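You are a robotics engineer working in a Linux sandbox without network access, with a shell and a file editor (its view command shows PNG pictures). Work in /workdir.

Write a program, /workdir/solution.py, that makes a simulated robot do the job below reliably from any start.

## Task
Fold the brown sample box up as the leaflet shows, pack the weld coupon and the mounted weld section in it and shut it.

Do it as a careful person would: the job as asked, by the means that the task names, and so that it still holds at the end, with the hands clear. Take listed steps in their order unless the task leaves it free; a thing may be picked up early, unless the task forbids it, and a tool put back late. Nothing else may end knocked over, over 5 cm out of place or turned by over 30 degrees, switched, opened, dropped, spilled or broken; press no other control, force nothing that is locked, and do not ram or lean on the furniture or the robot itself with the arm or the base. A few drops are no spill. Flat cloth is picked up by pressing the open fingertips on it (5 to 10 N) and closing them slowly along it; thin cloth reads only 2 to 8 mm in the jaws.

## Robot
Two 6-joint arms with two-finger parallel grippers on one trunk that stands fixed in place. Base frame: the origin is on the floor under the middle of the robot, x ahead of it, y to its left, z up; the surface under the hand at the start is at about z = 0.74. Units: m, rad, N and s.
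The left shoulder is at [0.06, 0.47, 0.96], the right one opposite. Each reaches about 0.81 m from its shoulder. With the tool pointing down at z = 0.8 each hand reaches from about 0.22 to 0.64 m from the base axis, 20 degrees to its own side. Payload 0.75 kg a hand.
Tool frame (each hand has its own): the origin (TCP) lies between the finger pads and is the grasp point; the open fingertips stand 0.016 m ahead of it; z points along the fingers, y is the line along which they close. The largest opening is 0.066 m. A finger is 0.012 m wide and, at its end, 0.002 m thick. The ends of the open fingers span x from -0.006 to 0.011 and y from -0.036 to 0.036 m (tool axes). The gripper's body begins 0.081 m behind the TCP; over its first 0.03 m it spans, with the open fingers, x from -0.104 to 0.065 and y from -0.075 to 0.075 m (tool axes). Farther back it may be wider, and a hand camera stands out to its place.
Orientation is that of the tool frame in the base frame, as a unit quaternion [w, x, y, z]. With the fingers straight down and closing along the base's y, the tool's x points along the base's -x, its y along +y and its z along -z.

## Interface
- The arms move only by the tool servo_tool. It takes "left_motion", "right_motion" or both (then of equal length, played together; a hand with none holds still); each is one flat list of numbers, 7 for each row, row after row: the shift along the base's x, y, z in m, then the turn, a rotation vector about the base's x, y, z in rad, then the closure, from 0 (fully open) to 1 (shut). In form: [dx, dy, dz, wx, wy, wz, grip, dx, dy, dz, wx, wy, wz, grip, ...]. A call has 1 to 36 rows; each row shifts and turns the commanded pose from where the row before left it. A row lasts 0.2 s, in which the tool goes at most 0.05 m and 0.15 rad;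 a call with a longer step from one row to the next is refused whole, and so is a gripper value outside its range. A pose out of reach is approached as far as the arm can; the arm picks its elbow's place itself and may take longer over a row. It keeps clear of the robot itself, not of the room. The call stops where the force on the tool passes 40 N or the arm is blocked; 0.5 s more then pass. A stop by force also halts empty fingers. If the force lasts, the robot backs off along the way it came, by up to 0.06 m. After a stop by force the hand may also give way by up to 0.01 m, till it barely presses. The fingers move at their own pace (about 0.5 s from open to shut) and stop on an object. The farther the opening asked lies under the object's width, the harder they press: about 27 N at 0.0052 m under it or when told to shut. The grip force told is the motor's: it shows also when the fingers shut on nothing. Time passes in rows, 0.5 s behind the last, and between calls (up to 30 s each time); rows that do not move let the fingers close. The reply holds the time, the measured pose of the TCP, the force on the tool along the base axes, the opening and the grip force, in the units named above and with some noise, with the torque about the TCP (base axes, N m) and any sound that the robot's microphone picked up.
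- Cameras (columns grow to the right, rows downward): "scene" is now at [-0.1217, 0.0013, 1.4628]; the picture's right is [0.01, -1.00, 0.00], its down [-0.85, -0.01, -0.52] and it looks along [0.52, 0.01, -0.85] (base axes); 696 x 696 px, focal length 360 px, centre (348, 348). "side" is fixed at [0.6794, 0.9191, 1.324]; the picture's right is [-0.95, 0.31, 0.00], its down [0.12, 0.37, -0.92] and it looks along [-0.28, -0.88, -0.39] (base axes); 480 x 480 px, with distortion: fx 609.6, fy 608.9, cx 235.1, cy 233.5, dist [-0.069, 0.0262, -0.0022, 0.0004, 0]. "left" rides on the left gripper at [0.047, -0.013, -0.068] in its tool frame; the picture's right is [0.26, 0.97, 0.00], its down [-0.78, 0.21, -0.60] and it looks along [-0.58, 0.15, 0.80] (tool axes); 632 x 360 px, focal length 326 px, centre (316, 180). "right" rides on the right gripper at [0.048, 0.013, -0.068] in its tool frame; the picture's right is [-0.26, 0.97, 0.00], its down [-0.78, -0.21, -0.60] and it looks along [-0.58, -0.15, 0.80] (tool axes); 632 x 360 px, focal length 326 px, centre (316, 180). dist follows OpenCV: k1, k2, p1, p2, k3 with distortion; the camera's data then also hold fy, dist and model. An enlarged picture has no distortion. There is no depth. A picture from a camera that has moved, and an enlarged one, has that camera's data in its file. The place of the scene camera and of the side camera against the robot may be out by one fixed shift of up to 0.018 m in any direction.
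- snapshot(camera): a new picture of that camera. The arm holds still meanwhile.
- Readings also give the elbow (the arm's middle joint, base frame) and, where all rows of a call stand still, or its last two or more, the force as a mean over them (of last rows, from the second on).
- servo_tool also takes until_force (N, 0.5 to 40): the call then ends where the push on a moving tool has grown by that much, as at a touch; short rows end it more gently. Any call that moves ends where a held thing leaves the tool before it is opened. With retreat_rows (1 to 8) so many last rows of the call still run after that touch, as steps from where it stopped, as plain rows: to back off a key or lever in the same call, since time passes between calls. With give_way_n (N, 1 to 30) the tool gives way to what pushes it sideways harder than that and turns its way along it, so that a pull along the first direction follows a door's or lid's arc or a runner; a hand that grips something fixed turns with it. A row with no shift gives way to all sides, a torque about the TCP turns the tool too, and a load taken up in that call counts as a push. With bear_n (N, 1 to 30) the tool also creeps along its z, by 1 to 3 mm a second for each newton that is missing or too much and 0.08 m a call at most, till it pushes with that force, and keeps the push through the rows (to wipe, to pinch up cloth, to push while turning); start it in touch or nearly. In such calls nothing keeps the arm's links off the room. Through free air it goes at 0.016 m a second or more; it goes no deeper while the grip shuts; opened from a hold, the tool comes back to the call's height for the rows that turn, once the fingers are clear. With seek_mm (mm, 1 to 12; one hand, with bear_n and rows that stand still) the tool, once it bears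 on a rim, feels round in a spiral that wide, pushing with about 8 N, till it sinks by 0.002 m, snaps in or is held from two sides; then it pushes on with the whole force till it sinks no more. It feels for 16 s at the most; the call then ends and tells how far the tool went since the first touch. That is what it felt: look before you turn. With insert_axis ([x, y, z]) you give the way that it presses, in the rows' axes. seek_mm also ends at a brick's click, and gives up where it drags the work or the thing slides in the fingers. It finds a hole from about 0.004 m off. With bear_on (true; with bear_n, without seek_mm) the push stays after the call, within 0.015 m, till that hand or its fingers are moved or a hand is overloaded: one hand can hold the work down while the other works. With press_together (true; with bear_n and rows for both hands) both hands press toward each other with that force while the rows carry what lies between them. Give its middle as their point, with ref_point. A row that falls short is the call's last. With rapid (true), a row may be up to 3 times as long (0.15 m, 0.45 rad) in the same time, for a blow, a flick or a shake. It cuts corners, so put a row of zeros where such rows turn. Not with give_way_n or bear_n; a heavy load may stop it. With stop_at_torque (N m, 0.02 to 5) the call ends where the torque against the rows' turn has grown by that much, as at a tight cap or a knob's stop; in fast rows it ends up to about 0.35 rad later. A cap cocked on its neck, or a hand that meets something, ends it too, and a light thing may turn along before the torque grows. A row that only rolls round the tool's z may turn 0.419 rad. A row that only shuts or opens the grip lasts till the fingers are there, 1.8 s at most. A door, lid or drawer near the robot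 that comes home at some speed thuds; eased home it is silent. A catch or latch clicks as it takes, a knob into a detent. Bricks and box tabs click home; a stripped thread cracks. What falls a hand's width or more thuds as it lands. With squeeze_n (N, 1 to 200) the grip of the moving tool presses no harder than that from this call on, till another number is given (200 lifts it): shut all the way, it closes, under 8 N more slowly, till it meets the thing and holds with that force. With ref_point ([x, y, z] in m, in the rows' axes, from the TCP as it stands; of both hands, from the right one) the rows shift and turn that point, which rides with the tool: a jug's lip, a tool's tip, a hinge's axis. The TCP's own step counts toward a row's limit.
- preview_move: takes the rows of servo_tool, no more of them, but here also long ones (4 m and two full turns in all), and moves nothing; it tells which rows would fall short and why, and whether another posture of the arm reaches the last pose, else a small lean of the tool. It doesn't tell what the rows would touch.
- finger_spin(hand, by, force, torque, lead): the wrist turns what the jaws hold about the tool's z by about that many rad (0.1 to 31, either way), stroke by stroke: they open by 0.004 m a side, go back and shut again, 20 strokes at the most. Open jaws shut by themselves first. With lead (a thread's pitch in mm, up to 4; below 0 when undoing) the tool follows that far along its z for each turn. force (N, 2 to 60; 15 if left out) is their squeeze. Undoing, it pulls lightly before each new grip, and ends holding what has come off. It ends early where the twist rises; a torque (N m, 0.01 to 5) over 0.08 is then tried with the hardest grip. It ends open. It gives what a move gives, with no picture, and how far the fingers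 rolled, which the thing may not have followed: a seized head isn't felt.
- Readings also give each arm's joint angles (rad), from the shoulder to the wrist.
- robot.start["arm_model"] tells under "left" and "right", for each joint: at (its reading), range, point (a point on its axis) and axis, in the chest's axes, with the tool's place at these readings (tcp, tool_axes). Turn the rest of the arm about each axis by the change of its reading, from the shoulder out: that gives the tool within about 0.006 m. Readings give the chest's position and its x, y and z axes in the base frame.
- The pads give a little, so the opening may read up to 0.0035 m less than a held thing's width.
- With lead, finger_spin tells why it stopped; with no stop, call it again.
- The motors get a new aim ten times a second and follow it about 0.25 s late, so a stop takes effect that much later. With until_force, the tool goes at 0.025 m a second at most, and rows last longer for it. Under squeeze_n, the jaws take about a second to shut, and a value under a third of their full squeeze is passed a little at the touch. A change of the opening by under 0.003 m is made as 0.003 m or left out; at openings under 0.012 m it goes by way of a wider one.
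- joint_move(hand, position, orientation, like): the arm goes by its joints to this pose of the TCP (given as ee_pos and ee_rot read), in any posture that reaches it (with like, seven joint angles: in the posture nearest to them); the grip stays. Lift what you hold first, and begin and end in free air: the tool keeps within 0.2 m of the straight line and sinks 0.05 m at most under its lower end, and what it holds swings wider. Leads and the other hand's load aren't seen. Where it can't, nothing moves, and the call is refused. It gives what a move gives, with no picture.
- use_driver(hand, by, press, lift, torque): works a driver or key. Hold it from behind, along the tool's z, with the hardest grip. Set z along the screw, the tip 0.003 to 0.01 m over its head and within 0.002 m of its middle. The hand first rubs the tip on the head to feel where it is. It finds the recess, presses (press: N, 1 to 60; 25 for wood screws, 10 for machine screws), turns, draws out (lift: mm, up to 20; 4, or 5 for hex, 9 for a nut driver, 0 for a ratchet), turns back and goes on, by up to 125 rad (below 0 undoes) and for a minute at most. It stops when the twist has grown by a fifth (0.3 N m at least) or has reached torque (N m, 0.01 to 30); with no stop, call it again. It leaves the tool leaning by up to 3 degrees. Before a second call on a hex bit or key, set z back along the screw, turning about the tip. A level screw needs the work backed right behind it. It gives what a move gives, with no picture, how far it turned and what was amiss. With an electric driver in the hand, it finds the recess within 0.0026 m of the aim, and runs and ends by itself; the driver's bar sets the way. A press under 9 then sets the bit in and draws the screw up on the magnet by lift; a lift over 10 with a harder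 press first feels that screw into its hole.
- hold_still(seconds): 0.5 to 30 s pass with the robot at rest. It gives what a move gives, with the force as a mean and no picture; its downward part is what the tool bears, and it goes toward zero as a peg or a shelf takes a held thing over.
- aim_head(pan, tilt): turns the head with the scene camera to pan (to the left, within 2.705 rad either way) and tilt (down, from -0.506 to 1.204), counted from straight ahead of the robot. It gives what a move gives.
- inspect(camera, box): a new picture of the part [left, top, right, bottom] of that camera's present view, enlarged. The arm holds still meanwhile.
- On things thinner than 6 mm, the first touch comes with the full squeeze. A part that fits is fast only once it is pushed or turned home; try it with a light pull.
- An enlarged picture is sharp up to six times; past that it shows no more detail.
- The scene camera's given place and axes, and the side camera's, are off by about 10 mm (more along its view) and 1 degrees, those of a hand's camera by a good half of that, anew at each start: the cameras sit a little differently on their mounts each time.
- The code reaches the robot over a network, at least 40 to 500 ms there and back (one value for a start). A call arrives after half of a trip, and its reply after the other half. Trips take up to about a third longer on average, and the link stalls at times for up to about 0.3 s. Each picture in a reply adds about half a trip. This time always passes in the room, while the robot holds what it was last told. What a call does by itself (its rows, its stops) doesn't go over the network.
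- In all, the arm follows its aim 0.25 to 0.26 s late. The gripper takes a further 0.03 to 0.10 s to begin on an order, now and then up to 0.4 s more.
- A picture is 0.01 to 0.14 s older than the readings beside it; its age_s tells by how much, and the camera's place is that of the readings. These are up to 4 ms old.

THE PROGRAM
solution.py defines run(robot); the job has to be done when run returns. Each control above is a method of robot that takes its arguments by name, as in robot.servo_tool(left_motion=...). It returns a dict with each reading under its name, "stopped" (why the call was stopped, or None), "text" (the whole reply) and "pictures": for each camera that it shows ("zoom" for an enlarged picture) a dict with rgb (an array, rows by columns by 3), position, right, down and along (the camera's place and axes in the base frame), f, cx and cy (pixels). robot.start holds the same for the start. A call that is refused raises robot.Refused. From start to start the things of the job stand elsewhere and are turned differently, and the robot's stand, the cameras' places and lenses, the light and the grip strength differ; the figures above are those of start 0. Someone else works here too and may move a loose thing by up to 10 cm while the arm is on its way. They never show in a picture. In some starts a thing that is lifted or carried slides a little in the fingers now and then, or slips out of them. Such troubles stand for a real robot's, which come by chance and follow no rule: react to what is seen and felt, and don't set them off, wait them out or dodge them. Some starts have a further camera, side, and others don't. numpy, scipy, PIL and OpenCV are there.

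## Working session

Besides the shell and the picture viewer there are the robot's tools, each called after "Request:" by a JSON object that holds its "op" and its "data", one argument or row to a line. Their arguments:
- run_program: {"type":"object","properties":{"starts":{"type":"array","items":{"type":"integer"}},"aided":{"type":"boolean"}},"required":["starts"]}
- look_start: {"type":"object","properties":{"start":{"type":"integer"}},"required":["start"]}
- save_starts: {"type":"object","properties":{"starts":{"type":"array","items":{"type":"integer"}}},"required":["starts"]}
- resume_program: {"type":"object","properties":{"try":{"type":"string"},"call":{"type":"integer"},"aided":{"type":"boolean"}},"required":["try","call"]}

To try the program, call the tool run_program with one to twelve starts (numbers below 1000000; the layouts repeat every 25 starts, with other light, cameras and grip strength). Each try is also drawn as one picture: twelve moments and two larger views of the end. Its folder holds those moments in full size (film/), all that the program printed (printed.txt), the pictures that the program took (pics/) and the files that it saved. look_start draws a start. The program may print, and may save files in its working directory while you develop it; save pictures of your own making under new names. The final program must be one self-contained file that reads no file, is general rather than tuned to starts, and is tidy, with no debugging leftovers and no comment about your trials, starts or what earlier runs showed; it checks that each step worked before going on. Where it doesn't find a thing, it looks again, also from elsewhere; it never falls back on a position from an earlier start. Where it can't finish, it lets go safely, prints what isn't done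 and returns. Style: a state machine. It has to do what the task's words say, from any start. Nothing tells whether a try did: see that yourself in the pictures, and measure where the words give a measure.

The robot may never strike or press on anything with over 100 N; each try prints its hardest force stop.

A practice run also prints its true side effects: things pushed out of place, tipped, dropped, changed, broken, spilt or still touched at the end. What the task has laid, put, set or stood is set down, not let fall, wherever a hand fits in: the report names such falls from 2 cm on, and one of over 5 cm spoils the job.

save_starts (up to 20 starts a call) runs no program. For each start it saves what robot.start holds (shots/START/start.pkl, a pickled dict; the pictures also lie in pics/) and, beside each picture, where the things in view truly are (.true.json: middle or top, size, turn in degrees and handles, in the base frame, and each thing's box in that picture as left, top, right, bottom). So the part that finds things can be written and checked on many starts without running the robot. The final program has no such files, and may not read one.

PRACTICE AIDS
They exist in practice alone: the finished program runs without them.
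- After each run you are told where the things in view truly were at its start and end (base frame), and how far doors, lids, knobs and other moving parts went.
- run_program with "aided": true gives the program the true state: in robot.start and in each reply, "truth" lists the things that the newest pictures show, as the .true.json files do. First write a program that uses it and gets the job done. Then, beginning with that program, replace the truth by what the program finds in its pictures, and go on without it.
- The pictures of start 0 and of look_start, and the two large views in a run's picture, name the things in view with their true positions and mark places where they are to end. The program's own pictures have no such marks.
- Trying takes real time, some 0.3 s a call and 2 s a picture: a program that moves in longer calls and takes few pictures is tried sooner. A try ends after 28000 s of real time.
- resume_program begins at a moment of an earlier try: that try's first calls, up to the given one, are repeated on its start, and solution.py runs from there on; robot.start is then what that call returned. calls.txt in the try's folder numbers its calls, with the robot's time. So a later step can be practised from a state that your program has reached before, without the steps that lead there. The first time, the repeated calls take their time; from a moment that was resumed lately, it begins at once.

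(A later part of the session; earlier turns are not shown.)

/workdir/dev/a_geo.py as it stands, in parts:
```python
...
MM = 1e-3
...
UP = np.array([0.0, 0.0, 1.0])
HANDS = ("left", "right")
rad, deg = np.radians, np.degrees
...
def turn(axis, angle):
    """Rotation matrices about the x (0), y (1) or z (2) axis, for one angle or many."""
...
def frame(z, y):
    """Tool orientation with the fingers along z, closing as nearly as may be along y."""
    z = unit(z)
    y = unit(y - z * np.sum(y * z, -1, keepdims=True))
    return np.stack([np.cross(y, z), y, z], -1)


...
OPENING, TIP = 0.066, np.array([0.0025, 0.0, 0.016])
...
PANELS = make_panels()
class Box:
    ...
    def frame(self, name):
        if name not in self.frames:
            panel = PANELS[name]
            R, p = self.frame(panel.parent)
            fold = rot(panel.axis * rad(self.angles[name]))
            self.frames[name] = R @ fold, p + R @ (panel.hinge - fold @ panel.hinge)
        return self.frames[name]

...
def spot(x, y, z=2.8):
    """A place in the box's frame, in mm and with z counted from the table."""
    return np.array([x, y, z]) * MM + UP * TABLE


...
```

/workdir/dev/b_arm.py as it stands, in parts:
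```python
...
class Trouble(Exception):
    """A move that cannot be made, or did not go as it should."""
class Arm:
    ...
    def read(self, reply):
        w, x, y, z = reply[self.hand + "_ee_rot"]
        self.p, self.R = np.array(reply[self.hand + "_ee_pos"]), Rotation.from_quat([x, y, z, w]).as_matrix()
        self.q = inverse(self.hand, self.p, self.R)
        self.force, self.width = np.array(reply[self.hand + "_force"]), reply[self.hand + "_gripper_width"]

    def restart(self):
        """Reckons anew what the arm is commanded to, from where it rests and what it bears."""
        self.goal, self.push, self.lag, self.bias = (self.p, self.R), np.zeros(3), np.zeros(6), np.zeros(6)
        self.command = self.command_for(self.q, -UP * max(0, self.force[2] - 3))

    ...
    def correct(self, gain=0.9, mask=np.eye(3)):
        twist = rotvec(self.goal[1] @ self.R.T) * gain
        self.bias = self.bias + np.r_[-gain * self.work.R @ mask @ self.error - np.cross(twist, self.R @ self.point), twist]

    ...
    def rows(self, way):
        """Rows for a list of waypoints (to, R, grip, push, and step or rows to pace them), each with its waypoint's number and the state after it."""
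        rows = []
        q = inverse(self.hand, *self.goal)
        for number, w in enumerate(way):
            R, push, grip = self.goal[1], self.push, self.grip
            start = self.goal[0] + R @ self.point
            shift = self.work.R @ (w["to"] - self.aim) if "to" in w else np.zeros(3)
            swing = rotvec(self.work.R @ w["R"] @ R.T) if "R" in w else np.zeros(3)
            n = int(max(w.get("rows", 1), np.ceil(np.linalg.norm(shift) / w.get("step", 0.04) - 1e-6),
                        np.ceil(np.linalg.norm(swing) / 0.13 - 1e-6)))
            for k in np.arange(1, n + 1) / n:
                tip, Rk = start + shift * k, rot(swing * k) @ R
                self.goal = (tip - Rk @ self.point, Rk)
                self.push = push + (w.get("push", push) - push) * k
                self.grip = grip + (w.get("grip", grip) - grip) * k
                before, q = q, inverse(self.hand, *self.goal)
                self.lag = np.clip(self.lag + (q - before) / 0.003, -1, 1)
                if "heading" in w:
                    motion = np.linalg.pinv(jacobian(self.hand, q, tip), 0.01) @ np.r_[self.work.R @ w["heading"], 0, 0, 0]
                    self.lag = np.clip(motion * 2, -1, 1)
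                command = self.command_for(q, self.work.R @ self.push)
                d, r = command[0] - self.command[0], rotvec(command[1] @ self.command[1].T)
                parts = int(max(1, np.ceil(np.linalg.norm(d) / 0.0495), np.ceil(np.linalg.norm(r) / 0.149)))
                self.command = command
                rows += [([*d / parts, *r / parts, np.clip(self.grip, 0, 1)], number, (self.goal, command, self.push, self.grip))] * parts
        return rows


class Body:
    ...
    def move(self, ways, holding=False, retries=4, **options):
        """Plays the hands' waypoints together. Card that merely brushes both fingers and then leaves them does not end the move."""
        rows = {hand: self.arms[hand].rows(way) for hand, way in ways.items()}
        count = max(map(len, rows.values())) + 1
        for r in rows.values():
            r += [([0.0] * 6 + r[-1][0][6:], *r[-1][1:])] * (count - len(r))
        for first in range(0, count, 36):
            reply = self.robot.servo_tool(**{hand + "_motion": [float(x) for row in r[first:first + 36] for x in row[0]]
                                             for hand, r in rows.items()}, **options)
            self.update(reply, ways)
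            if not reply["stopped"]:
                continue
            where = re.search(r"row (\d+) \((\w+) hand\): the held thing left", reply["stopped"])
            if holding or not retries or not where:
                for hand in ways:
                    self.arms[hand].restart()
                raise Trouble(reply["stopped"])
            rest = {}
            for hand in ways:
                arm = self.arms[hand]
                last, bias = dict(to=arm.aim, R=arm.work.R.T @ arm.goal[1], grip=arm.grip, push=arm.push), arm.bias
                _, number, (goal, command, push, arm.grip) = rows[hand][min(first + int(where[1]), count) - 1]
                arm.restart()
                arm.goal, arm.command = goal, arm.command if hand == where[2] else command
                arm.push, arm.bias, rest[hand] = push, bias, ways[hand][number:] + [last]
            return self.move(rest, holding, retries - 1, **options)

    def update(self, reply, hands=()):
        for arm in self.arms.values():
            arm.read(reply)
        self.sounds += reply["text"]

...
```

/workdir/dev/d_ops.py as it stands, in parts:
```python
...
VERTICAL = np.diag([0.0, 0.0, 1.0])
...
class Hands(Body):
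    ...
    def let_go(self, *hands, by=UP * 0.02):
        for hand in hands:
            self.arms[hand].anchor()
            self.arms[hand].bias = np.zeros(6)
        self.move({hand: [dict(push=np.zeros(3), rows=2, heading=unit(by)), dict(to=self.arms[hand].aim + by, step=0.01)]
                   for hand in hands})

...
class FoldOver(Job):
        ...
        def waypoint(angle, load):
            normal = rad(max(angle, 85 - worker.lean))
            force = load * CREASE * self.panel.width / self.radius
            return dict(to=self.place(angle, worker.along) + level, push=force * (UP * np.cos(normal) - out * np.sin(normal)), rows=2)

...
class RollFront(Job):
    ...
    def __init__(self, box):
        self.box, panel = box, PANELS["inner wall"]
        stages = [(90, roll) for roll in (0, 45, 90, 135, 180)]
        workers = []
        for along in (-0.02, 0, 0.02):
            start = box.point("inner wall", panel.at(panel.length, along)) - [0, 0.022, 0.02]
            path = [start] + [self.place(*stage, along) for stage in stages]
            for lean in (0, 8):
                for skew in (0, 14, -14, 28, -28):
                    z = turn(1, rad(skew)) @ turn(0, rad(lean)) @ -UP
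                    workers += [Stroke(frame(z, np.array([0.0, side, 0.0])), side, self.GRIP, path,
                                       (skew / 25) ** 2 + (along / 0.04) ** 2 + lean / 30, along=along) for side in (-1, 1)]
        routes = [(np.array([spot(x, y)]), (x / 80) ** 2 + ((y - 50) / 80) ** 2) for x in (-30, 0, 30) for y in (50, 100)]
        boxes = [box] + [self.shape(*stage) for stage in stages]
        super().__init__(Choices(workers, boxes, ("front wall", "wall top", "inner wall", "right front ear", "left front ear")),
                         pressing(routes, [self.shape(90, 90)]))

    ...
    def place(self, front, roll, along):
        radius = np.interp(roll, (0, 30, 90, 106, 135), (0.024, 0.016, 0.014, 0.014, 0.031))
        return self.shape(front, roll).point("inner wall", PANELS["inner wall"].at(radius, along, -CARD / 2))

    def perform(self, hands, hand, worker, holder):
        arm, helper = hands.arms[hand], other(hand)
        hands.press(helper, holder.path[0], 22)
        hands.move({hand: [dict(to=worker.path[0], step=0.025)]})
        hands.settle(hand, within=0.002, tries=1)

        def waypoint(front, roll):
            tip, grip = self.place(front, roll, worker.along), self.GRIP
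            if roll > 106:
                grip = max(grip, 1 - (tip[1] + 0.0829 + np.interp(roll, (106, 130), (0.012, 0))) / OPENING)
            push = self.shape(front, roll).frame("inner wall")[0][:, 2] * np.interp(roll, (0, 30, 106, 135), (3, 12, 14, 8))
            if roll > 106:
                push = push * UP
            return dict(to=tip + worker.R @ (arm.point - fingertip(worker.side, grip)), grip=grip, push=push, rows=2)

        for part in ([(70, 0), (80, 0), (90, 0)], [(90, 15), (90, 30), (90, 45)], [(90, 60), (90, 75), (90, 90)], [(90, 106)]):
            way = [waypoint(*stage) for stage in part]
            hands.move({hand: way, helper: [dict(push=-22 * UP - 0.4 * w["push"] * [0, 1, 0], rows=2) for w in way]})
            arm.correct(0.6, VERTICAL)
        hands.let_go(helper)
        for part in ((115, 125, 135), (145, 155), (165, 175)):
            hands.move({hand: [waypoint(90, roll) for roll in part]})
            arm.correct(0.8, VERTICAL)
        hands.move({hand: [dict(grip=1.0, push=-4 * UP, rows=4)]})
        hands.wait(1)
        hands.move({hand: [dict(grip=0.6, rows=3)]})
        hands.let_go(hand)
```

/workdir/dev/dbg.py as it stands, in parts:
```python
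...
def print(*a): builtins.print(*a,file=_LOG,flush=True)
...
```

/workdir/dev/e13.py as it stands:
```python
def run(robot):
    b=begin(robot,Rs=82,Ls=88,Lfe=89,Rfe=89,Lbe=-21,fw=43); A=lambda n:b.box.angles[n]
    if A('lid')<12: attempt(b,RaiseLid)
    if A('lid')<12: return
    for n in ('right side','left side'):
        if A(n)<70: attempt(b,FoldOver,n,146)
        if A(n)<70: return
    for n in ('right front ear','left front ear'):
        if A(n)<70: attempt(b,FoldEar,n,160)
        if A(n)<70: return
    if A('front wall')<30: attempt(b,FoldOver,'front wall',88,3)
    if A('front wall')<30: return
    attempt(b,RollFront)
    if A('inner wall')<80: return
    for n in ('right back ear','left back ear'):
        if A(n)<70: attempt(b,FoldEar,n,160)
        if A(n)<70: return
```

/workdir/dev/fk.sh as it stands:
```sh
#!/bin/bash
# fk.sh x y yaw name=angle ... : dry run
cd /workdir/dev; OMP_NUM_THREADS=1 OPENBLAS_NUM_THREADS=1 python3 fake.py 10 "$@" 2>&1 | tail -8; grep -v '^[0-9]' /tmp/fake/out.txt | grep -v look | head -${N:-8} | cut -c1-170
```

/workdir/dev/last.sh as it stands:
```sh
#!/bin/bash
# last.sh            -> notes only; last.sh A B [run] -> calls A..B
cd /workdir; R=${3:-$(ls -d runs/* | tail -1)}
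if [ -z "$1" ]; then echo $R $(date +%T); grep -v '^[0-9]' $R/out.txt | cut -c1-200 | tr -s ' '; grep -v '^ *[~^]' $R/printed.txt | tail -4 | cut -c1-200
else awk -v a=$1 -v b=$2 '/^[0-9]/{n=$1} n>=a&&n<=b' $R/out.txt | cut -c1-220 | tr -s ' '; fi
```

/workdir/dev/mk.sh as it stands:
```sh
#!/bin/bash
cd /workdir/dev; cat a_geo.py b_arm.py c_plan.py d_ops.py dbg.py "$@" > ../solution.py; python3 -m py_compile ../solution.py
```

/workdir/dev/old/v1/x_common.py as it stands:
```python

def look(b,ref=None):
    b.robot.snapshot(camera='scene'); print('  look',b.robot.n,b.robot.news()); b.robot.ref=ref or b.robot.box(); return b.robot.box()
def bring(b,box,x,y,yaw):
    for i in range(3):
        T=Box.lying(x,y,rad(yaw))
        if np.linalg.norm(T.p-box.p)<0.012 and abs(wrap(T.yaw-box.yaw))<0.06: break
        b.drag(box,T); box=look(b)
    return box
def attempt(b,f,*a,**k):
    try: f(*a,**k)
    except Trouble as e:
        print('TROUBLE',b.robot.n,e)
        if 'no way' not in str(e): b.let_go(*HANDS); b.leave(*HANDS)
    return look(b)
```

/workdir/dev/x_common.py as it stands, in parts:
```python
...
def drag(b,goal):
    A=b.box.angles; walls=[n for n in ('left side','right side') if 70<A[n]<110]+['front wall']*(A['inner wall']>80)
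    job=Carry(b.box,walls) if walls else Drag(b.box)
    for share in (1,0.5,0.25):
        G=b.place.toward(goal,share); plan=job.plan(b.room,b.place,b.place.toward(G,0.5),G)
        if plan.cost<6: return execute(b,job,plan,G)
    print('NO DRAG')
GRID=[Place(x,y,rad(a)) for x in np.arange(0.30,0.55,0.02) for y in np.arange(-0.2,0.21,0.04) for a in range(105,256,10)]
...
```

Request:
{"op": "resume_program", "data": {
  "try": "028_start10",
  "call": 276,
  "aided": true
}}

```text
start 10: the program ran to its end; ended at 694 s after 28 calls; force stops 0; side effects: none; picture: runs/031_start10/film.png
truly, at the start (base frame, m): brown sample box middle [0.433, -0.084, 0.741], turned 180.0 degrees; weld coupon middle [0.434, 0.28, 0.749], turned 43.0 degrees; brown sample box inside top [0.433, -0.085, 0.743], turned 180.0 degrees; mounted weld section middle [0.581, 0.296, 0.749], turned -99.0 degrees; brown sample box right side middle [0.317, -0.084, 0.741], turned to 0.0 degrees (shut 90.0, open 0.0); brown sample box right back ear middle [0.318, -0.189, 0.741], turned to 0.0 degrees (shut 90.0, open 0.0); brown sample box right front ear middle [0.318, 0.024, 0.741], turned to -0.0 degrees (shut 90.0, open 0.0); brown sample box back wall middle [0.433, -0.19, 0.741], turned to -0.0 degrees (shut 90.0, open 0.0); brown sample box front wall middle [0.433, 0.022, 0.741], turned to -0.0 degrees (shut 90.0, open 0.0); brown sample box wall top middle [0.433, 0.049, 0.741], turned to -0.0 degrees (shut 90.0, open 0.0); brown sample box inner wall middle [0.433, 0.076, 0.741], turned to 0.0 degrees (shut 90.0, open 0.0); brown sample box right lid wing middle [0.328, -0.293, 0.741], turned to 0.0 degrees (shut 90.0, open 0.0); brown sample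 box left side middle [0.549, -0.084, 0.741], turned to 0.0 degrees (shut 90.0, open 0.0); brown sample box lid middle [0.433, -0.29, 0.741], turned to 0.0 degrees (shut 90.0, open 0.0); brown sample box left back ear middle [0.549, -0.189, 0.741], turned to 0.0 degrees (shut 90.0, open 0.0); brown sample box left front ear middle [0.549, 0.024, 0.741], turned to -0.0 degrees (shut 90.0, open 0.0)
truly, at the end (base frame, m): brown sample box middle [0.381, 0.162, 0.754], turned -175.0 degrees; weld coupon middle [0.434, 0.28, 0.749], turned 43.0 degrees; brown sample box inside top [0.381, 0.16, 0.755], turned -175.0 degrees; mounted weld section middle [0.581, 0.296, 0.749], turned -99.0 degrees; brown sample box wall top middle [0.372, 0.269, 0.804], turned to 55.6 degrees (shut 90.0, open 0.0); brown sample box inner wall middle [0.373, 0.248, 0.82], turned to 35.7 degrees (shut 90.0, open 0.0); brown sample box right front ear middle [0.309, 0.232, 0.788], turned to 88.4 degrees (shut 90.0, open 0.0); brown sample box front wall middle [0.373, 0.257, 0.781], turned to 50.3 degrees (shut 90.0, open 0.0); brown sample box left front ear middle [0.437, 0.243, 0.785], turned to 88.7 degrees (shut 90.0, open 0.0); brown sample box right side middle [0.287, 0.151, 0.777], turned to 82.3 degrees (shut 90.0, open 0.0); brown sample box lid flap middle [0.407, -0.132, 0.791], turned to 0.9 degrees (shut 90.0, open 0.0); brown sample box left side middle [0.473, 0.168, 0.778], turned to 89.3 degrees (shut 90.0, open 0.0); brown sample box right lid wing middle [0.294, -0.052, 0.764], turned to 0.2 degrees (shut 90.0, open 0.0)
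truly, parts that move: brown sample box right side turns from 90 (shut) to 0 (open) degrees: 0 at the start, 0 to 90.1 on the way, 82.3 at the end; brown sample box right back ear turns from 90 (shut) to 0 (open) degrees: 0 at the start, -0.7 to 0 on the way, -0.7 at the end; brown sample box right front ear turns from 90 (shut) to 0 (open) degrees: -0 at the start, -0 to 96.2 on the way, 88.4 at the end; brown sample box back wall turns from 90 (shut) to 0 (open) degrees: -0 at the start, -0.7 to 0.2 on the way, -0.7 at the end; brown sample box front wall turns from 90 (shut) to 0 (open) degrees: -0 at the start, -0 to 90.9 on the way, 50.3 at the end; brown sample box wall top turns from 90 (shut) to 0 (open) degrees: -0 at the start, -0 to 97.2 on the way, 55.6 at the end; brown sample box inner wall turns from 90 (shut) to 0 (open) degrees: 0 at the start, 0 to 65 on the way, 35.7 at the end; brown sample box right lid wing turns from 90 (shut) to 0 (open) degrees: 0 at the start, 0 to 0.2 on the way, 0.2 at the end
```

```bash
cd /workdir; ./dev/last.sh; ./dev/last.sh 0 30
```

```text
runs/031_start10 02:12:53
 look 2 lid=20.7 iw=1.3 wt=1.3 fw=42.8 Rfe=88.5 Lfe=88.8 Rs=82 Ls=88 Lbe=-21 box=(359,-4,-167.0,0)
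 do 2 RollFront 0.3 l dir0 tilt0 q[-47 21 113 0 46 -60] | r dir-90 tilt30 q[45 39 100 49 34 52] |
 look 28 lid=22.2 iw=35.7 wt=55.6 fw=50.3 Ls=89.3 box=(381,162,-175.0,5)
1 travel l[269 421 276] e[1 1 2] F[-2 1 -4] | r[266 -423 273] e[-2 -2 -1] F[0 0 2] lid=20.7 iw=1.3 wt=1.3 fw=42.8 Rfe=88.5 Lfe=88.8 Rs=82 Ls=88 Lbe=-21 box=(359,-4,-167.0,0) 
 look 2 lid=20.7 iw=1.3 wt=1.3 fw=42.8 Rfe=88.5 Lfe=88.8 Rs=82 Ls=88 Lbe=-21 box=(359,-4,-167.0,0)
 do 2 RollFront 0.3 l dir0 tilt0 q[-47 21 113 0 46 -60] | r dir-90 tilt30 q[45 39 100 49 34 52] |
3 travel l[0 -180 155] e[0 -2 2] F[2 -3 0] w48 | r[34 52 106] e[4 2 0] F[4 3 1] 
4 touch r[34 51 13] e[4 1 0] F[0 1 2] 
5 settle r[33 51 11] e[3 1 -2] F[4 4 2] 
6 touch r[32 49 8] e[2 -1 1] F[4 3 4] box=(360,-3,-167.0,0) 
7 touch r[29 48 8] e[-1 -2 4] F[4 2 7] box=(362,-1,-167.0,0) 
8 press r[29 48 7] e[-1 -2 -1] F[-1 -2 28] 
9 perform l[1 -180 55] e[1 -3 2] F[0 0 2] w48 
10 settle l[2 -181 50] e[2 -4 -3] F[1 -3 1] w48 
11 perform l[-2 -81 81] e[-2 2 1] F[3 -8 0] w48 | r[29 49 7] e[-1 -1 -1] F[1 2 29] iw=7.1 wt=10.0 fw=90.5 Rfe=90.9 Lfe=90.1 box=(363,-3,-168.0,0) 
12 perform l[-1 -61 67] e[-1 7 0] F[-1 -3 7] w48 | r[29 49 7] e[-1 -1 -1] F[0 3 26] iw=13.6 wt=45.8 Rfe=96.2 Lfe=98.7 
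13 perform l[0 -62 45] e[0 -1 -8] F[0 1 11] w48 | r[29 49 7] e[-1 -1 -1] F[1 0 27] iw=16.8 wt=92.6 fw=84.4 Rfe=89.4 Lfe=89.3 Rs=89.9 Ls=89.9 
14 perform l[0 -64 39] e[0 -3 -7] F[-1 12 8] w49 | r[29 49 7] e[-1 -1 -1] F[1 -1 28] iw=37.4 wt=87.2 fw=85.5 
15 let_go r[31 51 26] e[2 1 -2] F[-4 -3 -3] iw=43.2 box=(362,0,-168.0,0) 
16 perform l[-2 -47 32] e[-2 -4 4] F[3 -7 7] w32 lid=22.8 iw=33.5 wt=93.8 fw=90.5 Rfe=92.2 box=(366,-2,-167.0,0) 
17 perform l[-2 -48 25] e[-2 0 3] F[0 -3 1] w22 iw=54.5 wt=97.2 fw=89.0 Rfe=90.0 box=(367,-6,-167.0,0) stopped in row 5 (left hand): the held thing left the tool; the commanded pose is now the measured one
18 perform l[-3 -47 25] e[-3 1 4] F[-1 0 6] w23 box=(368,-7,-167.0,0) 
19 perform l[-2 -47 25] e[-2 6 6] F[-3 7 3] w18 iw=63.9 wt=95.6 box=(368,-9,-167.0,0) 
20 perform l[-2 -48 25] e[-2 5 6] F[1 -1 9] w18 box=(368,-8,-167.0,0) 
21 perform iw=65.0 
22 perform l[-2 -48 25] e[-2 5 7] F[1 -1 1] w27 iw=55.6 wt=89.9 fw=88.0 box=(367,-5,-167.0,0) 
23 let_go l[-3 -48 44] e[-1 0 -2] F[-2 3 -3] w26 wt=87.2 box=(367,-3,-167.0,5) 
24 leave l[-2 -50 117] e[0 -2 -3] F[-1 0 -4] w27 | r[32 51 111] e[3 2 -9] F[1 0 -3] lid=25.9 iw=51.3 wt=81.2 fw=85.9 box=(362,14,-167.0,26) 
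25 travel l[-60 -211 222] e[-64 201 -52] F[-1 3 1] w26 | r[71 229 211] e[-112 -156 -63] F[-1 -1 0] lid=22.2 iw=35.7 wt=55.6 fw=50.3 Rfe=88.4 Rs=82.3 box=(381,162,-175.0,5) stopped in row 7 (left hand): the held thing lef
26 travel l[4 -413 273] e[1 0 -1] F[-3 1 1] w26 | r[177 371 258] e[-5 -15 -16] F[-3 -1 1] 
27 home r[177 372 257] e[-6 -13 -17] F[0 0 1] 
 look 28 lid=22.2 iw=35.7 wt=55.6 fw=50.3 Ls=89.3 box=(381,162,-175.0,5)
```

```bash
cd /workdir/dev; python3 - <<'E'
s=open('d_ops.py').read()
a=s.index("        hands.let_go(helper)\n        for part in ((115")
s=s[:a]+'''        for part in ((115, 125, 135), (145, 155)):
            hands.move({hand: [waypoint(90, roll) for roll in part], helper: [dict(push=-22 * UP, rows=3)]})
            arm.correct(0.8, VERTICAL)
        centre = waypoint(90, 180)["to"]
        hands.move({hand: [dict(to=centre + UP * 0.008, grip=1.0, push=5 * UP, rows=6)]})
        hands.move({hand: [dict(push=10 * UP, rows=3)]})
        for force in (0, 10, 20, 30):
            hands.move({hand: [dict(to=centre, push=-force * UP, rows=3)]})
        hands.move({hand: [dict(rows=3)]}, squeeze_n=12)
        hands.move({hand: [dict(rows=3)]}, squeeze_n=200)
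        hands.move({hand: [dict(grip=0.1, push=np.zeros(3), rows=4)]})
        hands.let_go(*HANDS)
'''
s=s.replace("(0.024, 0.016, 0.014, 0.014, 0.031))","(0.024, 0.016, 0.014, 0.014, 0.033))")
open('d_ops.py','w').write(s)
E
./mk.sh x_common.py e13.py
```

```text
(no output)
```

Request:
{"op": "resume_program", "data": {
  "try": "028_start10",
  "call": 276,
  "aided": true
}}

```text
start 10: the program ran to its end; ended at 694 s after 29 calls; force stops 1, the hardest at 41 N; side effects: sample box front is still touched; sample box inner is still touched; picture: runs/032_start10/film.png
truly, at the start (base frame, m): brown sample box middle [0.433, -0.084, 0.741], turned 180.0 degrees; weld coupon middle [0.434, 0.28, 0.749], turned 43.0 degrees; brown sample box inside top [0.433, -0.085, 0.743], turned 180.0 degrees; mounted weld section middle [0.581, 0.296, 0.749], turned -99.0 degrees; brown sample box right side middle [0.317, -0.084, 0.741], turned to 0.0 degrees (shut 90.0, open 0.0); brown sample box right back ear middle [0.318, -0.189, 0.741], turned to 0.0 degrees (shut 90.0, open 0.0); brown sample box right front ear middle [0.318, 0.024, 0.741], turned to -0.0 degrees (shut 90.0, open 0.0); brown sample box back wall middle [0.433, -0.19, 0.741], turned to -0.0 degrees (shut 90.0, open 0.0); brown sample box front wall middle [0.433, 0.022, 0.741], turned to -0.0 degrees (shut 90.0, open 0.0); brown sample box wall top middle [0.433, 0.049, 0.741], turned to -0.0 degrees (shut 90.0, open 0.0); brown sample box inner wall middle [0.433, 0.076, 0.741], turned to 0.0 degrees (shut 90.0, open 0.0); brown sample box right lid wing middle [0.328, -0.293, 0.741], turned to 0.0 degrees (shut 90.0, open 0.0); brown sample box left side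 middle [0.549, -0.084, 0.741], turned to 0.0 degrees (shut 90.0, open 0.0); brown sample box lid middle [0.433, -0.29, 0.741], turned to 0.0 degrees (shut 90.0, open 0.0); brown sample box left back ear middle [0.549, -0.189, 0.741], turned to 0.0 degrees (shut 90.0, open 0.0); brown sample box left front ear middle [0.549, 0.024, 0.741], turned to -0.0 degrees (shut 90.0, open 0.0)
truly, at the end (base frame, m): brown sample box middle [0.259, 0.346, 0.979], turned 168.0 degrees; weld coupon middle [0.434, 0.28, 0.749], turned 43.0 degrees; brown sample box inside top [0.259, 0.345, 0.981], turned 168.0 degrees; mounted weld section middle [0.581, 0.296, 0.749], turned -99.0 degrees; brown sample box wall top middle [0.273, 0.417, 1.038], turned to 71.2 degrees (shut 90.0, open 0.0); brown sample box inner wall middle [0.273, 0.414, 1.015], turned to 102.5 degrees (shut 90.0, open 0.0); brown sample box front wall middle [0.274, 0.423, 1.013], turned to 89.3 degrees (shut 90.0, open 0.0); brown sample box right front ear middle [0.213, 0.433, 1.012], turned to 89.6 degrees (shut 90.0, open 0.0); brown sample box left front ear middle [0.335, 0.407, 1.014], turned to 89.6 degrees (shut 90.0, open 0.0); brown sample box right side middle [0.168, 0.363, 1.002], turned to 89.2 degrees (shut 90.0, open 0.0); brown sample box left side middle [0.348, 0.325, 1.005], turned to 89.9 degrees (shut 90.0, open 0.0); brown sample box back wall middle [0.238, 0.244, 0.966], turned to -1.9 degrees (shut 90.0, open 0.0); brown sample box right back ear middle [0.147, 0.26, 0.988], turned to -0.6 degrees (shut 90.0, open 0.0); brown sample box left back ear middle [0.336, 0.222, 0.993], turned to -21.2 degrees (shut 90.0, open 0.0); brown sample box lid middle [0.217, 0.148, 0.979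], turned to 21.7 degrees (shut 90.0, open 0.0); brown sample box right lid wing middle [0.113, 0.166, 0.977], turned to 0.1 degrees (shut 90.0, open 0.0)
truly, parts that move: brown sample box right side turns from 90 (shut) to 0 (open) degrees: 0 at the start, 0 to 90.2 on the way, 89.2 at the end; brown sample box right back ear turns from 90 (shut) to 0 (open) degrees: 0 at the start, -0.7 to 0 on the way, -0.6 at the end; brown sample box right front ear turns from 90 (shut) to 0 (open) degrees: -0 at the start, -0 to 96.2 on the way, 89.6 at the end; brown sample box back wall turns from 90 (shut) to 0 (open) degrees: -0 at the start, -1.9 to 2.5 on the way, -1.9 at the end; brown sample box front wall turns from 90 (shut) to 0 (open) degrees: -0 at the start, -0 to 90.8 on the way, 89.3 at the end; brown sample box wall top turns from 90 (shut) to 0 (open) degrees: -0 at the start, -0 to 97.6 on the way, 71.2 at the end; brown sample box inner wall turns from 90 (shut) to 0 (open) degrees: 0 at the start, 0 to 102.5 on the way, 102.5 at the end; brown sample box right lid wing turns from 90 (shut) to 0 (open) degrees: 0 at the start, 0 to 0.1 on the way, 0.1 at the end
```

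```bash
cd /workdir; ./dev/last.sh; ./dev/last.sh 13 30
```

```text
runs/032_start10 02:16:40
 look 2 lid=20.7 iw=1.3 wt=1.3 fw=42.8 Rfe=88.5 Lfe=88.8 Rs=82 Ls=88 Lbe=-21 box=(359,-4,-167.0,0)
 do 2 RollFront 0.4 l dir0 tilt0 q[-47 21 113 0 46 -60] | r dir-90 tilt30 q[45 39 100 49 34 52] |
TROUBLE 24 stopped in row 3 (left hand): the force on the tool passed its limit at 41 N (the readings are from after the stop); the commanded pose is now the measured one
 look 29 lid=21.7 iw=102.4 wt=71.3 fw=89.3 bw=-1.9 Rfe=89.6 Rs=89.2 Ls=89.9 box=(259,346,168.0,7)
 here inf best 3.0 (380,80,205) 16s
NO DRAG
 here inf best 3.0 (380,80,205) 17s
NO DRAG
 here inf best 3.0 (380,80,205) 17s
NO DRAG
 here inf best 3.0 (380,80,205) 17s
NO WAY FoldEar ('right back ear', 160)
13 perform l[0 -63 45] e[0 -2 -8] F[0 2 9] w48 | r[30 49 7] e[0 -1 -1] F[2 1 27] iw=17.0 wt=92.5 fw=84.5 Rfe=89.3 Lfe=89.3 Rs=89.9 Ls=89.8 
14 perform l[1 -64 41] e[1 -3 -5] F[-3 9 10] w49 | r[29 49 7] e[-1 -1 -1] F[0 -1 28] iw=29.4 wt=89.2 
15 perform l[0 -48 30] e[0 -5 3] F[3 -9 8] w32 | r[29 49 7] e[-1 -1 -1] F[0 0 28] iw=31.5 wt=97.6 fw=90.4 Rfe=91.1 
16 perform l[-1 -52 22] e[-1 -5 2] F[1 -1 2] w25 | r[29 48 8] e[-1 -2 0] F[-2 0 3] iw=52.9 box=(363,-2,-168.0,0) stopped in row 5 (left hand): the held thing left the tool; the commanded pose is now the measured one
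17 perform l[-2 -50 22] e[-2 -3 3] F[-2 0 1] w23 | r[29 50 9] e[-1 0 1] F[1 0 1] iw=54.2 Rfe=89.8 box=(364,-4,-168.0,0) stopped in row 2 (left hand): the held thing left the tool; the commanded pose is now the measured o
18 perform l[-2 -50 23] e[-2 -2 3] F[-2 1 5] w23 | r[29 50 9] e[-1 0 1] F[0 0 0] box=(364,-5,-168.0,0) 
19 perform l[1 -50 27] e[1 4 2] F[-2 6 -4] w18 lid=21.7 iw=65.2 wt=94.6 fw=88.7 bw=1.4 box=(363,-6,-167.0,1) 
20 perform l[-1 -50 31] e[-1 4 6] F[-2 4 -4] w16 iw=76.0 wt=87.3 bw=2.5 box=(364,-7,-167.0,3) 
21 perform l[-1 -51 24] e[-1 3 8] F[0 -1 16] w16 bw=-0.0 box=(364,-7,-167.0,0) 
22 perform l[-1 -51 24] e[-1 3 8] F[0 -1 26] w16 iw=77.0 
23 perform l[-1 -52 24] e[-1 3 8] F[1 -2 37] w16 
24 perform l[-1 -51 24] e[-1 3 7] F[0 -4 1] w16 iw=77.9 wt=86.0 stopped in row 3 (left hand): the force on the tool passed its limit at 41 N (the readings are from after the stop); the commanded pose is now the measured 
TROUBLE 24 stopped in row 3 (left hand): the force on the tool passed its limit at 41 N (the readings are from after the stop); the commanded pose is now the measured one
25 let_go l[-1 -53 41] e[0 -1 -3] F[-1 3 -3] w12 | r[17 39 54] e[-11 -10 25] F[0 1 -3] iw=97.8 wt=73.6 box=(363,-5,-167.0,5) 
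26 leave l[0 -53 115] e[1 -2 -5] F[-1 0 -4] w12 | r[13 37 147] e[-16 -13 27] F[0 0 -3] iw=100.7 wt=72.1 bw=-1.9 box=(362,-5,-168.0,5) 
27 travel l[2 -414 270] e[-1 -1 -4] F[-4 3 1] w11 | r[170 373 303] e[-13 -13 29] F[-4 0 2] iw=101.9 box=(259,345,168.0,7) 
28 home l[3 -415 270] e[-1 -3 -4] F[0 -1 0] w11 | r[169 374 302] e[-13 -11 28] F[-1 1 1] box=(259,346,168.0,7) 
 look 29 lid=21.7 iw=102.4 wt=71.3 fw=89.3 bw=-1.9 Rfe=89.6 Rs=89.2 Ls=89.9 box=(259,346,168.0,7)
 here inf best 3.0 (380,80,205) 16s
NO DRAG
 here inf best 3.0 (380,80,205) 17s
NO DRAG
 here inf best 3.0 (380,80,205) 17s
NO DRAG
 here inf best 3.0 (380,80,205) 17s
NO WAY FoldEar ('right back ear', 160)
```

```bash
cd /workdir/dev; python3 - <<'E'
s=open('b_arm.py').read()
a=s.index("            where = re.search"); b=s.index("    def update(self")
s=s[:a]+'''            row, rest = re.search(r"row (\\d+).*the held thing left", reply["stopped"]), {}
            for hand in ways:
                arm = self.arms[hand]
                last, bias = dict(to=arm.aim, R=arm.work.R.T @ arm.goal[1], grip=arm.grip, push=arm.push), arm.bias
                arm.restart()
                if row and retries and not holding:
                    _, number, (arm.goal, arm.push, arm.grip) = rows[hand][min(first + int(row[1]), count) - 1]
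                    arm.bias, rest[hand] = bias, ways[hand][number:] + [last]
            if not rest:
                raise Trouble(reply["stopped"])
            return self.move(rest, holding, retries - 1, **options)

'''+s[b:]
s=s.replace("(self.goal, command, self.push, self.grip))","(self.goal, self.push, self.grip))")
open('b_arm.py','w').write(s)
s=open('d_ops.py').read()
a=s.index("        for part in ((115")
s=s[:a]+'''        hands.move({helper: [dict(push=-16 * UP, rows=2)]})
        for part in ((115, 125, 135), (145, 155)):
            hands.move({hand: [waypoint(90, roll) for roll in part]})
            arm.correct(0.8, VERTICAL)
        centre = waypoint(90, 180)["to"]
        hands.move({hand: [dict(to=centre, grip=1.0, push=np.zeros(3), rows=6)]})
        hands.move({hand: [dict(rows=4)]})
        hands.move({hand: [dict(push=-12 * UP, rows=3)]})
        hands.move({hand: [dict(grip=0.1, push=np.zeros(3), rows=4)]})
        hands.let_go(*HANDS)
'''
s=s.replace("np.interp(roll, (0, 30, 90, 106, 135), (0.024, 0.016, 0.014, 0.014, 0.033))","np.interp(roll, (0, 30, 90, 106, 135, 155), (0.024, 0.016, 0.014, 0.014, 0.033, 0.041))")
open('d_ops.py','w').write(s)
s=open('x_common.py').read()
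s=s.replace("print('NO DRAG')","print('NO DRAG'); raise SystemExit")
open('x_common.py','w').write(s)
s=open('e13.py').read()
s=s.replace("if A('inner wall')<80: return","if A('inner wall')<80 or A('wall top')<80: return")
open('e13.py','w').write(s)
E
sed -i 's/raise SystemExit/raise Trouble("no drag")/' x_common.py; ./mk.sh x_common.py e13.py
```

```text
(no output)
```

Request:
{"op": "resume_program", "data": {
  "try": "028_start10",
  "call": 276,
  "aided": true
}}

```text
start 10: the program ran to its end; ended at 689 s after 26 calls; force stops 0; side effects: none; picture: runs/033_start10/film.png
truly, at the start (base frame, m): brown sample box middle [0.433, -0.084, 0.741], turned 180.0 degrees; weld coupon middle [0.434, 0.28, 0.749], turned 43.0 degrees; brown sample box inside top [0.433, -0.085, 0.743], turned 180.0 degrees; mounted weld section middle [0.581, 0.296, 0.749], turned -99.0 degrees; brown sample box right side middle [0.317, -0.084, 0.741], turned to 0.0 degrees (shut 90.0, open 0.0); brown sample box right back ear middle [0.318, -0.189, 0.741], turned to 0.0 degrees (shut 90.0, open 0.0); brown sample box right front ear middle [0.318, 0.024, 0.741], turned to -0.0 degrees (shut 90.0, open 0.0); brown sample box back wall middle [0.433, -0.19, 0.741], turned to -0.0 degrees (shut 90.0, open 0.0); brown sample box front wall middle [0.433, 0.022, 0.741], turned to -0.0 degrees (shut 90.0, open 0.0); brown sample box wall top middle [0.433, 0.049, 0.741], turned to -0.0 degrees (shut 90.0, open 0.0); brown sample box inner wall middle [0.433, 0.076, 0.741], turned to 0.0 degrees (shut 90.0, open 0.0); brown sample box right lid wing middle [0.328, -0.293, 0.741], turned to 0.0 degrees (shut 90.0, open 0.0); brown sample box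 left side middle [0.549, -0.084, 0.741], turned to 0.0 degrees (shut 90.0, open 0.0); brown sample box lid middle [0.433, -0.29, 0.741], turned to 0.0 degrees (shut 90.0, open 0.0); brown sample box left back ear middle [0.549, -0.189, 0.741], turned to 0.0 degrees (shut 90.0, open 0.0); brown sample box left front ear middle [0.549, 0.024, 0.741], turned to -0.0 degrees (shut 90.0, open 0.0)
truly, at the end (base frame, m): brown sample box middle [0.36, 0.0, 0.742], turned -168.0 degrees; weld coupon middle [0.434, 0.28, 0.749], turned 43.0 degrees; brown sample box inside top [0.361, -0.002, 0.743], turned -168.0 degrees; mounted weld section middle [0.581, 0.296, 0.749], turned -99.0 degrees; brown sample box lid flap middle [0.423, -0.281, 0.811], turned to 0.9 degrees (shut 90.0, open 0.0); brown sample box right lid wing middle [0.301, -0.22, 0.774], turned to 0.1 degrees (shut 90.0, open 0.0); brown sample box lid middle [0.404, -0.195, 0.772], turned to 23.8 degrees (shut 90.0, open 0.0); brown sample box right back ear middle [0.29, -0.123, 0.765], turned to -0.7 degrees (shut 90.0, open 0.0); brown sample box wall top middle [0.336, 0.109, 0.782], turned to 54.9 degrees (shut 90.0, open 0.0); brown sample box inner wall middle [0.341, 0.089, 0.799], turned to 37.5 degrees (shut 90.0, open 0.0); brown sample box front wall middle [0.339, 0.095, 0.76], turned to 50.4 degrees (shut 90.0, open 0.0); brown sample box left lid wing middle [0.507, -0.175, 0.774], turned to 0.1 degrees (shut 90.0, open 0.0); brown sample box right front ear middle [0.279, 0.063, 0.769], turned to 88.5 degrees (shut 90.0, open 0.0); brown sample box left front ear middle [0.404, 0.091, 0.766], turned to 88.8 degrees (shut 90.0, open 0.0); brown sample box back wall middle [0.383, -0.103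, 0.742], turned to -0.0 degrees (shut 90.0, open 0.0)
truly, parts that move: brown sample box right side turns from 90 (shut) to 0 (open) degrees: 0 at the start, 0 to 90.1 on the way, 82.2 at the end; brown sample box right back ear turns from 90 (shut) to 0 (open) degrees: 0 at the start, -0.7 to 0 on the way, -0.7 at the end; brown sample box right front ear turns from 90 (shut) to 0 (open) degrees: -0 at the start, -0 to 95.9 on the way, 88.5 at the end; brown sample box back wall turns from 90 (shut) to 0 (open) degrees: -0 at the start, -0 to 0.2 on the way, -0 at the end; brown sample box front wall turns from 90 (shut) to 0 (open) degrees: -0 at the start, -0 to 90.9 on the way, 50.4 at the end; brown sample box wall top turns from 90 (shut) to 0 (open) degrees: -0 at the start, -0 to 97.6 on the way, 54.9 at the end; brown sample box inner wall turns from 90 (shut) to 0 (open) degrees: 0 at the start, 0 to 71.8 on the way, 37.5 at the end; brown sample box right lid wing turns from 90 (shut) to 0 (open) degrees: 0 at the start, 0 to 0.1 on the way, 0.1 at the end
```

```bash
cd /workdir; ./dev/last.sh; ./dev/last.sh 14 26
```

```text
runs/033_start10 02:18:40
 look 2 lid=20.7 iw=1.3 wt=1.3 fw=42.8 Rfe=88.5 Lfe=88.8 Rs=82 Ls=88 Lbe=-21 box=(359,-4,-167.0,0)
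 do 2 RollFront 0.6 l dir90 tilt8 q[-45 18 120 -7 35 -52] | r dir-90 tilt30 q[43 42 92 45 38 -4] |
 look 26 lid=23.8 iw=37.5 wt=54.9 fw=50.4 Ls=89.5 box=(360,0,-168.0,0)
14 perform l[0 -64 42] e[0 -3 -4] F[0 8 10] w49 | r[-3 49 6] e[-3 -1 -1] F[-1 -2 26] iw=28.4 wt=87.3 
15 perform r[-3 49 6] e[-3 -1 -1] F[0 0 21] iw=29.3 box=(361,-3,-167.0,0) 
16 perform l[0 -48 29] e[0 -5 1] F[4 -11 9] w33 iw=33.8 wt=97.4 fw=88.8 Rfe=90.5 box=(361,-2,-167.0,0) 
17 perform l[-2 -51 18] e[-2 -5 4] F[0 -4 10] w27 iw=52.6 
18 perform l[-2 -54 17] e[-2 1 6] F[-1 1 4] w21 iw=66.0 wt=94.1 Rfe=89.5 box=(361,-3,-167.0,0) 
19 perform l[-2 -54 17] e[-2 1 6] F[0 1 0] w21 iw=67.0 
20 perform l[-2 -54 18] e[-2 1 7] F[-3 4 9] w20 iw=71.8 wt=90.1 
21 perform l[-2 -55 17] e[-2 -1 6] F[0 0 -2] w60 iw=54.5 wt=83.7 fw=86.7 
22 let_go l[-3 -57 39] e[-1 -2 2] F[0 1 -4] w60 | r[0 50 25] e[3 1 -1] F[-5 -3 -4] lid=21.7 iw=37.6 wt=55.2 fw=54.0 Rfe=88.6 Rs=82.3 box=(361,0,-168.0,3) 
23 leave l[-3 -57 122] e[-1 -2 2] F[1 0 -2] w60 | r[0 50 119] e[3 1 -1] F[-1 -1 -4] lid=23.8 fw=50.4 box=(360,0,-168.0,0) 
24 travel l[2 -414 276] e[-1 -1 2] F[-3 2 1] w60 | r[187 387 274] e[4 1 0] F[-4 1 2] 
25 home r[187 387 274] e[4 2 0] F[0 0 2] 
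 look 26 lid=23.8 iw=37.5 wt=54.9 fw=50.4 Ls=89.5 box=(360,0,-168.0,0)
```

```bash
cd /workdir; ./dev/last.sh 11 26 runs/029_start10 | cut -c1-150; grep -n "class RollFront" -A62 runs/029_start10/solution.py | sed -n 20,62p
```

```text
11 perform l[0 -178 53] e[0 0 0] F[0 1 2] w48 
12 perform l[-1 -81 88] e[-1 2 1] F[2 -7 1] w48 iw=7.1 wt=8.3 fw=90.5 Rfe=90.8 Lfe=90.1 box=(363,-1,-167.0,1) 
13 perform l[-1 -61 73] e[-1 -3 -4] F[2 -10 2] w48 iw=12.4 wt=40.0 Rfe=95.4 Lfe=103.4 box=(363,-1,-167.0,0) 
14 perform l[-1 -50 51] e[-1 -5 -1] F[2 -7 9] w47 iw=32.4 wt=60.7 Rfe=98.4 Lfe=105.4 Rs=84.5 Ls=87.1 
15 perform l[-1 -44 37] e[-1 -1 2] F[3 -15 12] w40 iw=46.1 wt=68.6 Rfe=94.7 Lfe=93.4 Rs=86.7 
16 perform l[-4 -52 28] e[-4 -5 4] F[1 -1 4] w23 iw=85.2 wt=65.9 fw=89.0 Rfe=90.5 Lfe=90.5 box=(365,-3,-168.0,0) stopped in row 5 (left hand): the hel
17 perform l[-5 -48 28] e[-5 -1 5] F[-1 -8 1] w25 | r[-3 104 3] e[-3 4 -1] F[6 5 32] iw=80.6 wt=63.9 fw=90.6 Rfe=92.9 Lfe=93.1 box=(366,-4,-168.0,0) 
18 perform l[-7 -55 28] e[-7 0 8] F[2 -3 1] w9 iw=111.9 wt=68.0 Rfe=89.7 Lfe=89.7 Rs=88.2 Ls=88.3 box=(368,-6,-168.0,0) stopped in row 5 (left hand): 
19 perform l[-8 -54 28] e[-8 0 8] F[3 -23 10] w9 | r[-4 107 3] e[-4 7 -1] F[5 6 36] iw=113.2 wt=66.6 
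20 perform l[-8 -54 28] e[-8 0 8] F[2 -22 18] w8 iw=114.2 wt=65.6 
21 perform 
22 perform l[-6 -50 27] e[-6 4 8] F[1 -2 -1] w19 lid=21.6 iw=102.8 wt=55.9 fw=88.8 Rs=87.0 stopped in row 2 (right hand): the force on the tool passed
TROUBLE 22 stopped in row 2 (right hand): the force on the tool passed its limit at 42 N (the readings are from after the stop); the commanded pose is
23 let_go l[-8 -44 56] e[-3 6 9] F[0 0 -5] w27 | r[-8 104 31] e[-1 -2 5] F[0 -2 -4] iw=92.0 wt=50.0 fw=86.9 box=(371,-4,-168.0,8) 
24 leave l[-9 -44 130] e[-3 6 10] F[0 0 -2] w26 | r[-9 103 126] e[-2 -3 6] F[-1 1 -2] lid=24.9 iw=73.8 wt=39.6 fw=70.0 Rfe=86.8 Rs=85.5 box=(370,2,-16
25 travel l[1 -406 285] e[-2 6 11] F[-3 1 0] w26 | r[180 381 280] e[-3 -4 6] F[-3 0 2] iw=66.4 wt=36.8 fw=51.3 Rfe=85.8 Lfe=88.8 box=(370,13,-168.0,0)
26 home l[1 -408 283] e[-3 5 9] F[-1 0 1] w26 | r[181 383 280] e[-2 -3 6] F[1 1 0] 
 look 27 lid=25.2 iw=66.4 wt=36.8 fw=51.3 Rfe=85.8 Rs=85.5 box=(370,13,-168.0,0)
999-        super().__init__(Choices(workers, boxes, ("front wall", "wall top", "inner wall", "right front ear", "left front ear")),
1000-                         pressing(routes, [self.shape(90, 90)]))
1001-
1002-    def shape(self, front, roll):
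1003-        top = np.interp(roll, (0, 24, 106, 160, 180), (0, 12, 94, 94, 90))
1004-        return self.box.folded({"front wall": front, "wall top": top, "inner wall": roll - top})
1005-
1006-    def place(self, front, roll, along):
1007-        return self.shape(front, roll).point("inner wall", PANELS["inner wall"].at(self.RADIUS, along, -CARD / 2))
1008-
1009-    def perform(self, hands, hand, worker, holder):
1010-        arm = hands.arms[hand]
1011-        hands.press(other(hand), holder.path[0], 24)
1012-        hands.move({hand: [dict(to=worker.path[0], step=0.025)]})
1013-        hands.settle(hand, within=0.002, tries=1)
1014-
1015-        def waypoint(front, roll):
1016-            tip, grip = self.place(front, roll, worker.along), self.GRIP
1017-            if roll > 90:
1018-                grip = max(grip, 1 - (tip[1] + 0.0829 + np.interp(roll, (100, 130), (0.010, 0))) / OPENING)
1019-            push = self.shape(front, roll).frame("inner wall")[0][:, 2] * (6.0 if roll else 3.0)
1020-            if roll > 110:
1021-                push = np.array([0, 4, push[2]])
1022-            return dict(to=tip + worker.R @ (arm.point - fingertip(worker.side, grip)), grip=grip, push=push, rows=2)
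1023-
1024-        for part in ([(70, 0), (80, 0), (90, 0)], [(90, 15), (90, 30), (90, 45)], [(90, 60), (90, 75), (90, 90)],
1025-                     [(90, 105), (90, 120)], [(90, 135), (90, 150)], [(90, 165), (90, 180)]):
1026-            hands.move({hand: [waypoint(*stage) for stage in part]})
1027-            arm.correct(0.6)
1028-        hands.move({hand: [dict(grip=1.0, rows=4)]})
1029-        hands.wait(2)
1030-        hands.move({hand: [dict(grip=0.6, push=np.zeros(3), rows=3)]})
1031-        hands.let_go(*HANDS)
1032-
1033-
1034-import builtins, pickle, time
1035-_LOG=open('out.txt','w')
1036-def print(*a): builtins.print(*a,file=_LOG,flush=True)
1037-np.set_printoptions(precision=3,suppress=True,linewidth=200)
1038-TN={'lid flap':'flap','right lid wing':'right wing','left lid wing':'left wing'}
1039-SHORT={'right side':'Rs','left side':'Ls','right front ear':'Rfe','left front ear':'Lfe','right back ear':'Rbe','left back ear':'Lbe','front wall':'fw','wall top':'wt','inner wall':'iw','back wall':'bw','lid':'lid','right wing':'Rw','left wing':'Lw','flap':'fl'}
1040-class Spy:
1041-    """wraps robot: logs calls, keeps the latest truth"""
```

```bash
cd /workdir/dev; python3 - <<'E'
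s=open('d_ops.py').read()
a=s.index("        for part in ((115")
s=s[:a]+'''        hands.move({hand: [waypoint(90, roll) for roll in (115, 125, 135)]})
        arm.point, low = TIP, spot(worker.along * PANELS["inner wall"].axis[0] / MM, -78, 6)
        hands.move({hand: [dict(to=low + [0, 0.007, 0.008], grip=0.55, push=-14 * UP, rows=4),
                           dict(to=low + [0, 0.007, 0], push=-22 * UP, rows=3)]})
        hands.move({hand: [dict(push=np.zeros(3), heading=UP, rows=2), dict(to=low, grip=1.0, rows=5)]})
        for _ in range(3):
            for lean in (13, -5):
                hands.move({hand: [dict(R=turn(0, rad(lean)) @ frame(worker.R[:, 2] * [1, 0, 1], worker.R[:, 1] * [0, 1, 0]), rows=4)]})
            if arm.width < 0.0105:
                break
        hands.move({hand: [dict(grip=0.7, rows=6), dict(grip=0.1, rows=3)]})
        hands.let_go(*HANDS)
'''
s=s.replace("np.interp(roll, (0, 30, 90, 106, 135, 155), (0.024, 0.016, 0.014, 0.014, 0.033, 0.041))","np.interp(roll, (0, 30, 90, 106, 135), (0.024, 0.016, 0.014, 0.014, 0.033))")
s=s.replace("for lean in (0, 8):\n                for skew","for lean in (0,):\n                for skew")
open('d_ops.py','w').write(s)
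E
./mk.sh x_common.py e13.py; ./fk.sh 0.359 -0.004 -167 box_lid=21 front_wall=43 right_side=85 left_side=85 right_front_ear=89 left_front_ear=89
```

```text
  do 3 RollFront  0.4 l dir0 tilt0 q[-47 21 114 0 45 -60] | r dir-90 tilt30 q[45 39 100 49 34 52] |
```

Request:
{"op": "resume_program", "data": {
  "try": "028_start10",
  "call": 276,
  "aided": true
}}

```text
start 10: the program ran to its end; ended at 813 s after 72 calls; force stops 0; side effects: none; picture: runs/034_start10/film.png
truly, at the start (base frame, m): brown sample box middle [0.433, -0.084, 0.741], turned 180.0 degrees; weld coupon middle [0.434, 0.28, 0.749], turned 43.0 degrees; brown sample box inside top [0.433, -0.085, 0.743], turned 180.0 degrees; mounted weld section middle [0.581, 0.296, 0.749], turned -99.0 degrees; brown sample box right side middle [0.317, -0.084, 0.741], turned to 0.0 degrees (shut 90.0, open 0.0); brown sample box right back ear middle [0.318, -0.189, 0.741], turned to 0.0 degrees (shut 90.0, open 0.0); brown sample box right front ear middle [0.318, 0.024, 0.741], turned to -0.0 degrees (shut 90.0, open 0.0); brown sample box back wall middle [0.433, -0.19, 0.741], turned to -0.0 degrees (shut 90.0, open 0.0); brown sample box front wall middle [0.433, 0.022, 0.741], turned to -0.0 degrees (shut 90.0, open 0.0); brown sample box wall top middle [0.433, 0.049, 0.741], turned to -0.0 degrees (shut 90.0, open 0.0); brown sample box inner wall middle [0.433, 0.076, 0.741], turned to 0.0 degrees (shut 90.0, open 0.0); brown sample box right lid wing middle [0.328, -0.293, 0.741], turned to 0.0 degrees (shut 90.0, open 0.0); brown sample box left side middle [0.549, -0.084, 0.741], turned to 0.0 degrees (shut 90.0, open 0.0); brown sample box lid middle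 [0.433, -0.29, 0.741], turned to 0.0 degrees (shut 90.0, open 0.0); brown sample box left back ear middle [0.549, -0.189, 0.741], turned to 0.0 degrees (shut 90.0, open 0.0); brown sample box left front ear middle [0.549, 0.024, 0.741], turned to -0.0 degrees (shut 90.0, open 0.0)
truly, at the end (base frame, m): brown sample box middle [0.405, -0.044, 0.742], turned 174.0 degrees; weld coupon middle [0.434, 0.28, 0.749], turned 43.0 degrees; brown sample box inside top [0.405, -0.046, 0.743], turned 174.0 degrees; mounted weld section middle [0.581, 0.296, 0.749], turned -99.0 degrees; brown sample box lid flap middle [0.377, -0.332, 0.806], turned to 0.8 degrees (shut 90.0, open 0.0); brown sample box right lid wing middle [0.28, -0.236, 0.771], turned to 0.1 degrees (shut 90.0, open 0.0); brown sample box lid middle [0.385, -0.244, 0.77], turned to 21.9 degrees (shut 90.0, open 0.0); brown sample box left lid wing middle [0.49, -0.257, 0.771], turned to 0.1 degrees (shut 90.0, open 0.0); brown sample box right back ear middle [0.332, -0.119, 0.766], turned to 82.1 degrees (shut 90.0, open 0.0); brown sample box back wall middle [0.395, -0.149, 0.741], turned to -0.0 degrees (shut 90.0, open 0.0); brown sample box left back ear middle [0.462, -0.13, 0.766], turned to 86.2 degrees (shut 90.0, open 0.0)
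truly, parts that move: brown sample box right side turns from 90 (shut) to 0 (open) degrees: 0 at the start, 0 to 90.2 on the way, 88.7 at the end; brown sample box right back ear turns from 90 (shut) to 0 (open) degrees: 0 at the start, -0.7 to 141.3 on the way, 82.1 at the end; brown sample box right front ear turns from 90 (shut) to 0 (open) degrees: -0 at the start, -0 to 95.9 on the way, 89.6 at the end; brown sample box back wall turns from 90 (shut) to 0 (open) degrees: -0 at the start, -1.3 to 1.8 on the way, -0 at the end; brown sample box front wall turns from 90 (shut) to 0 (open) degrees: -0 at the start, -0 to 90.8 on the way, 89.5 at the end; brown sample box wall top turns from 90 (shut) to 0 (open) degrees: -0 at the start, -0 to 97.5 on the way, 80.3 at the end; brown sample box inner wall turns from 90 (shut) to 0 (open) degrees: 0 at the start, 0 to 109 on the way, 98.8 at the end; brown sample box right lid wing turns from 90 (shut) to 0 (open) degrees: 0 at the start, 0 to 0.1 on the way, 0.1 at the end
```

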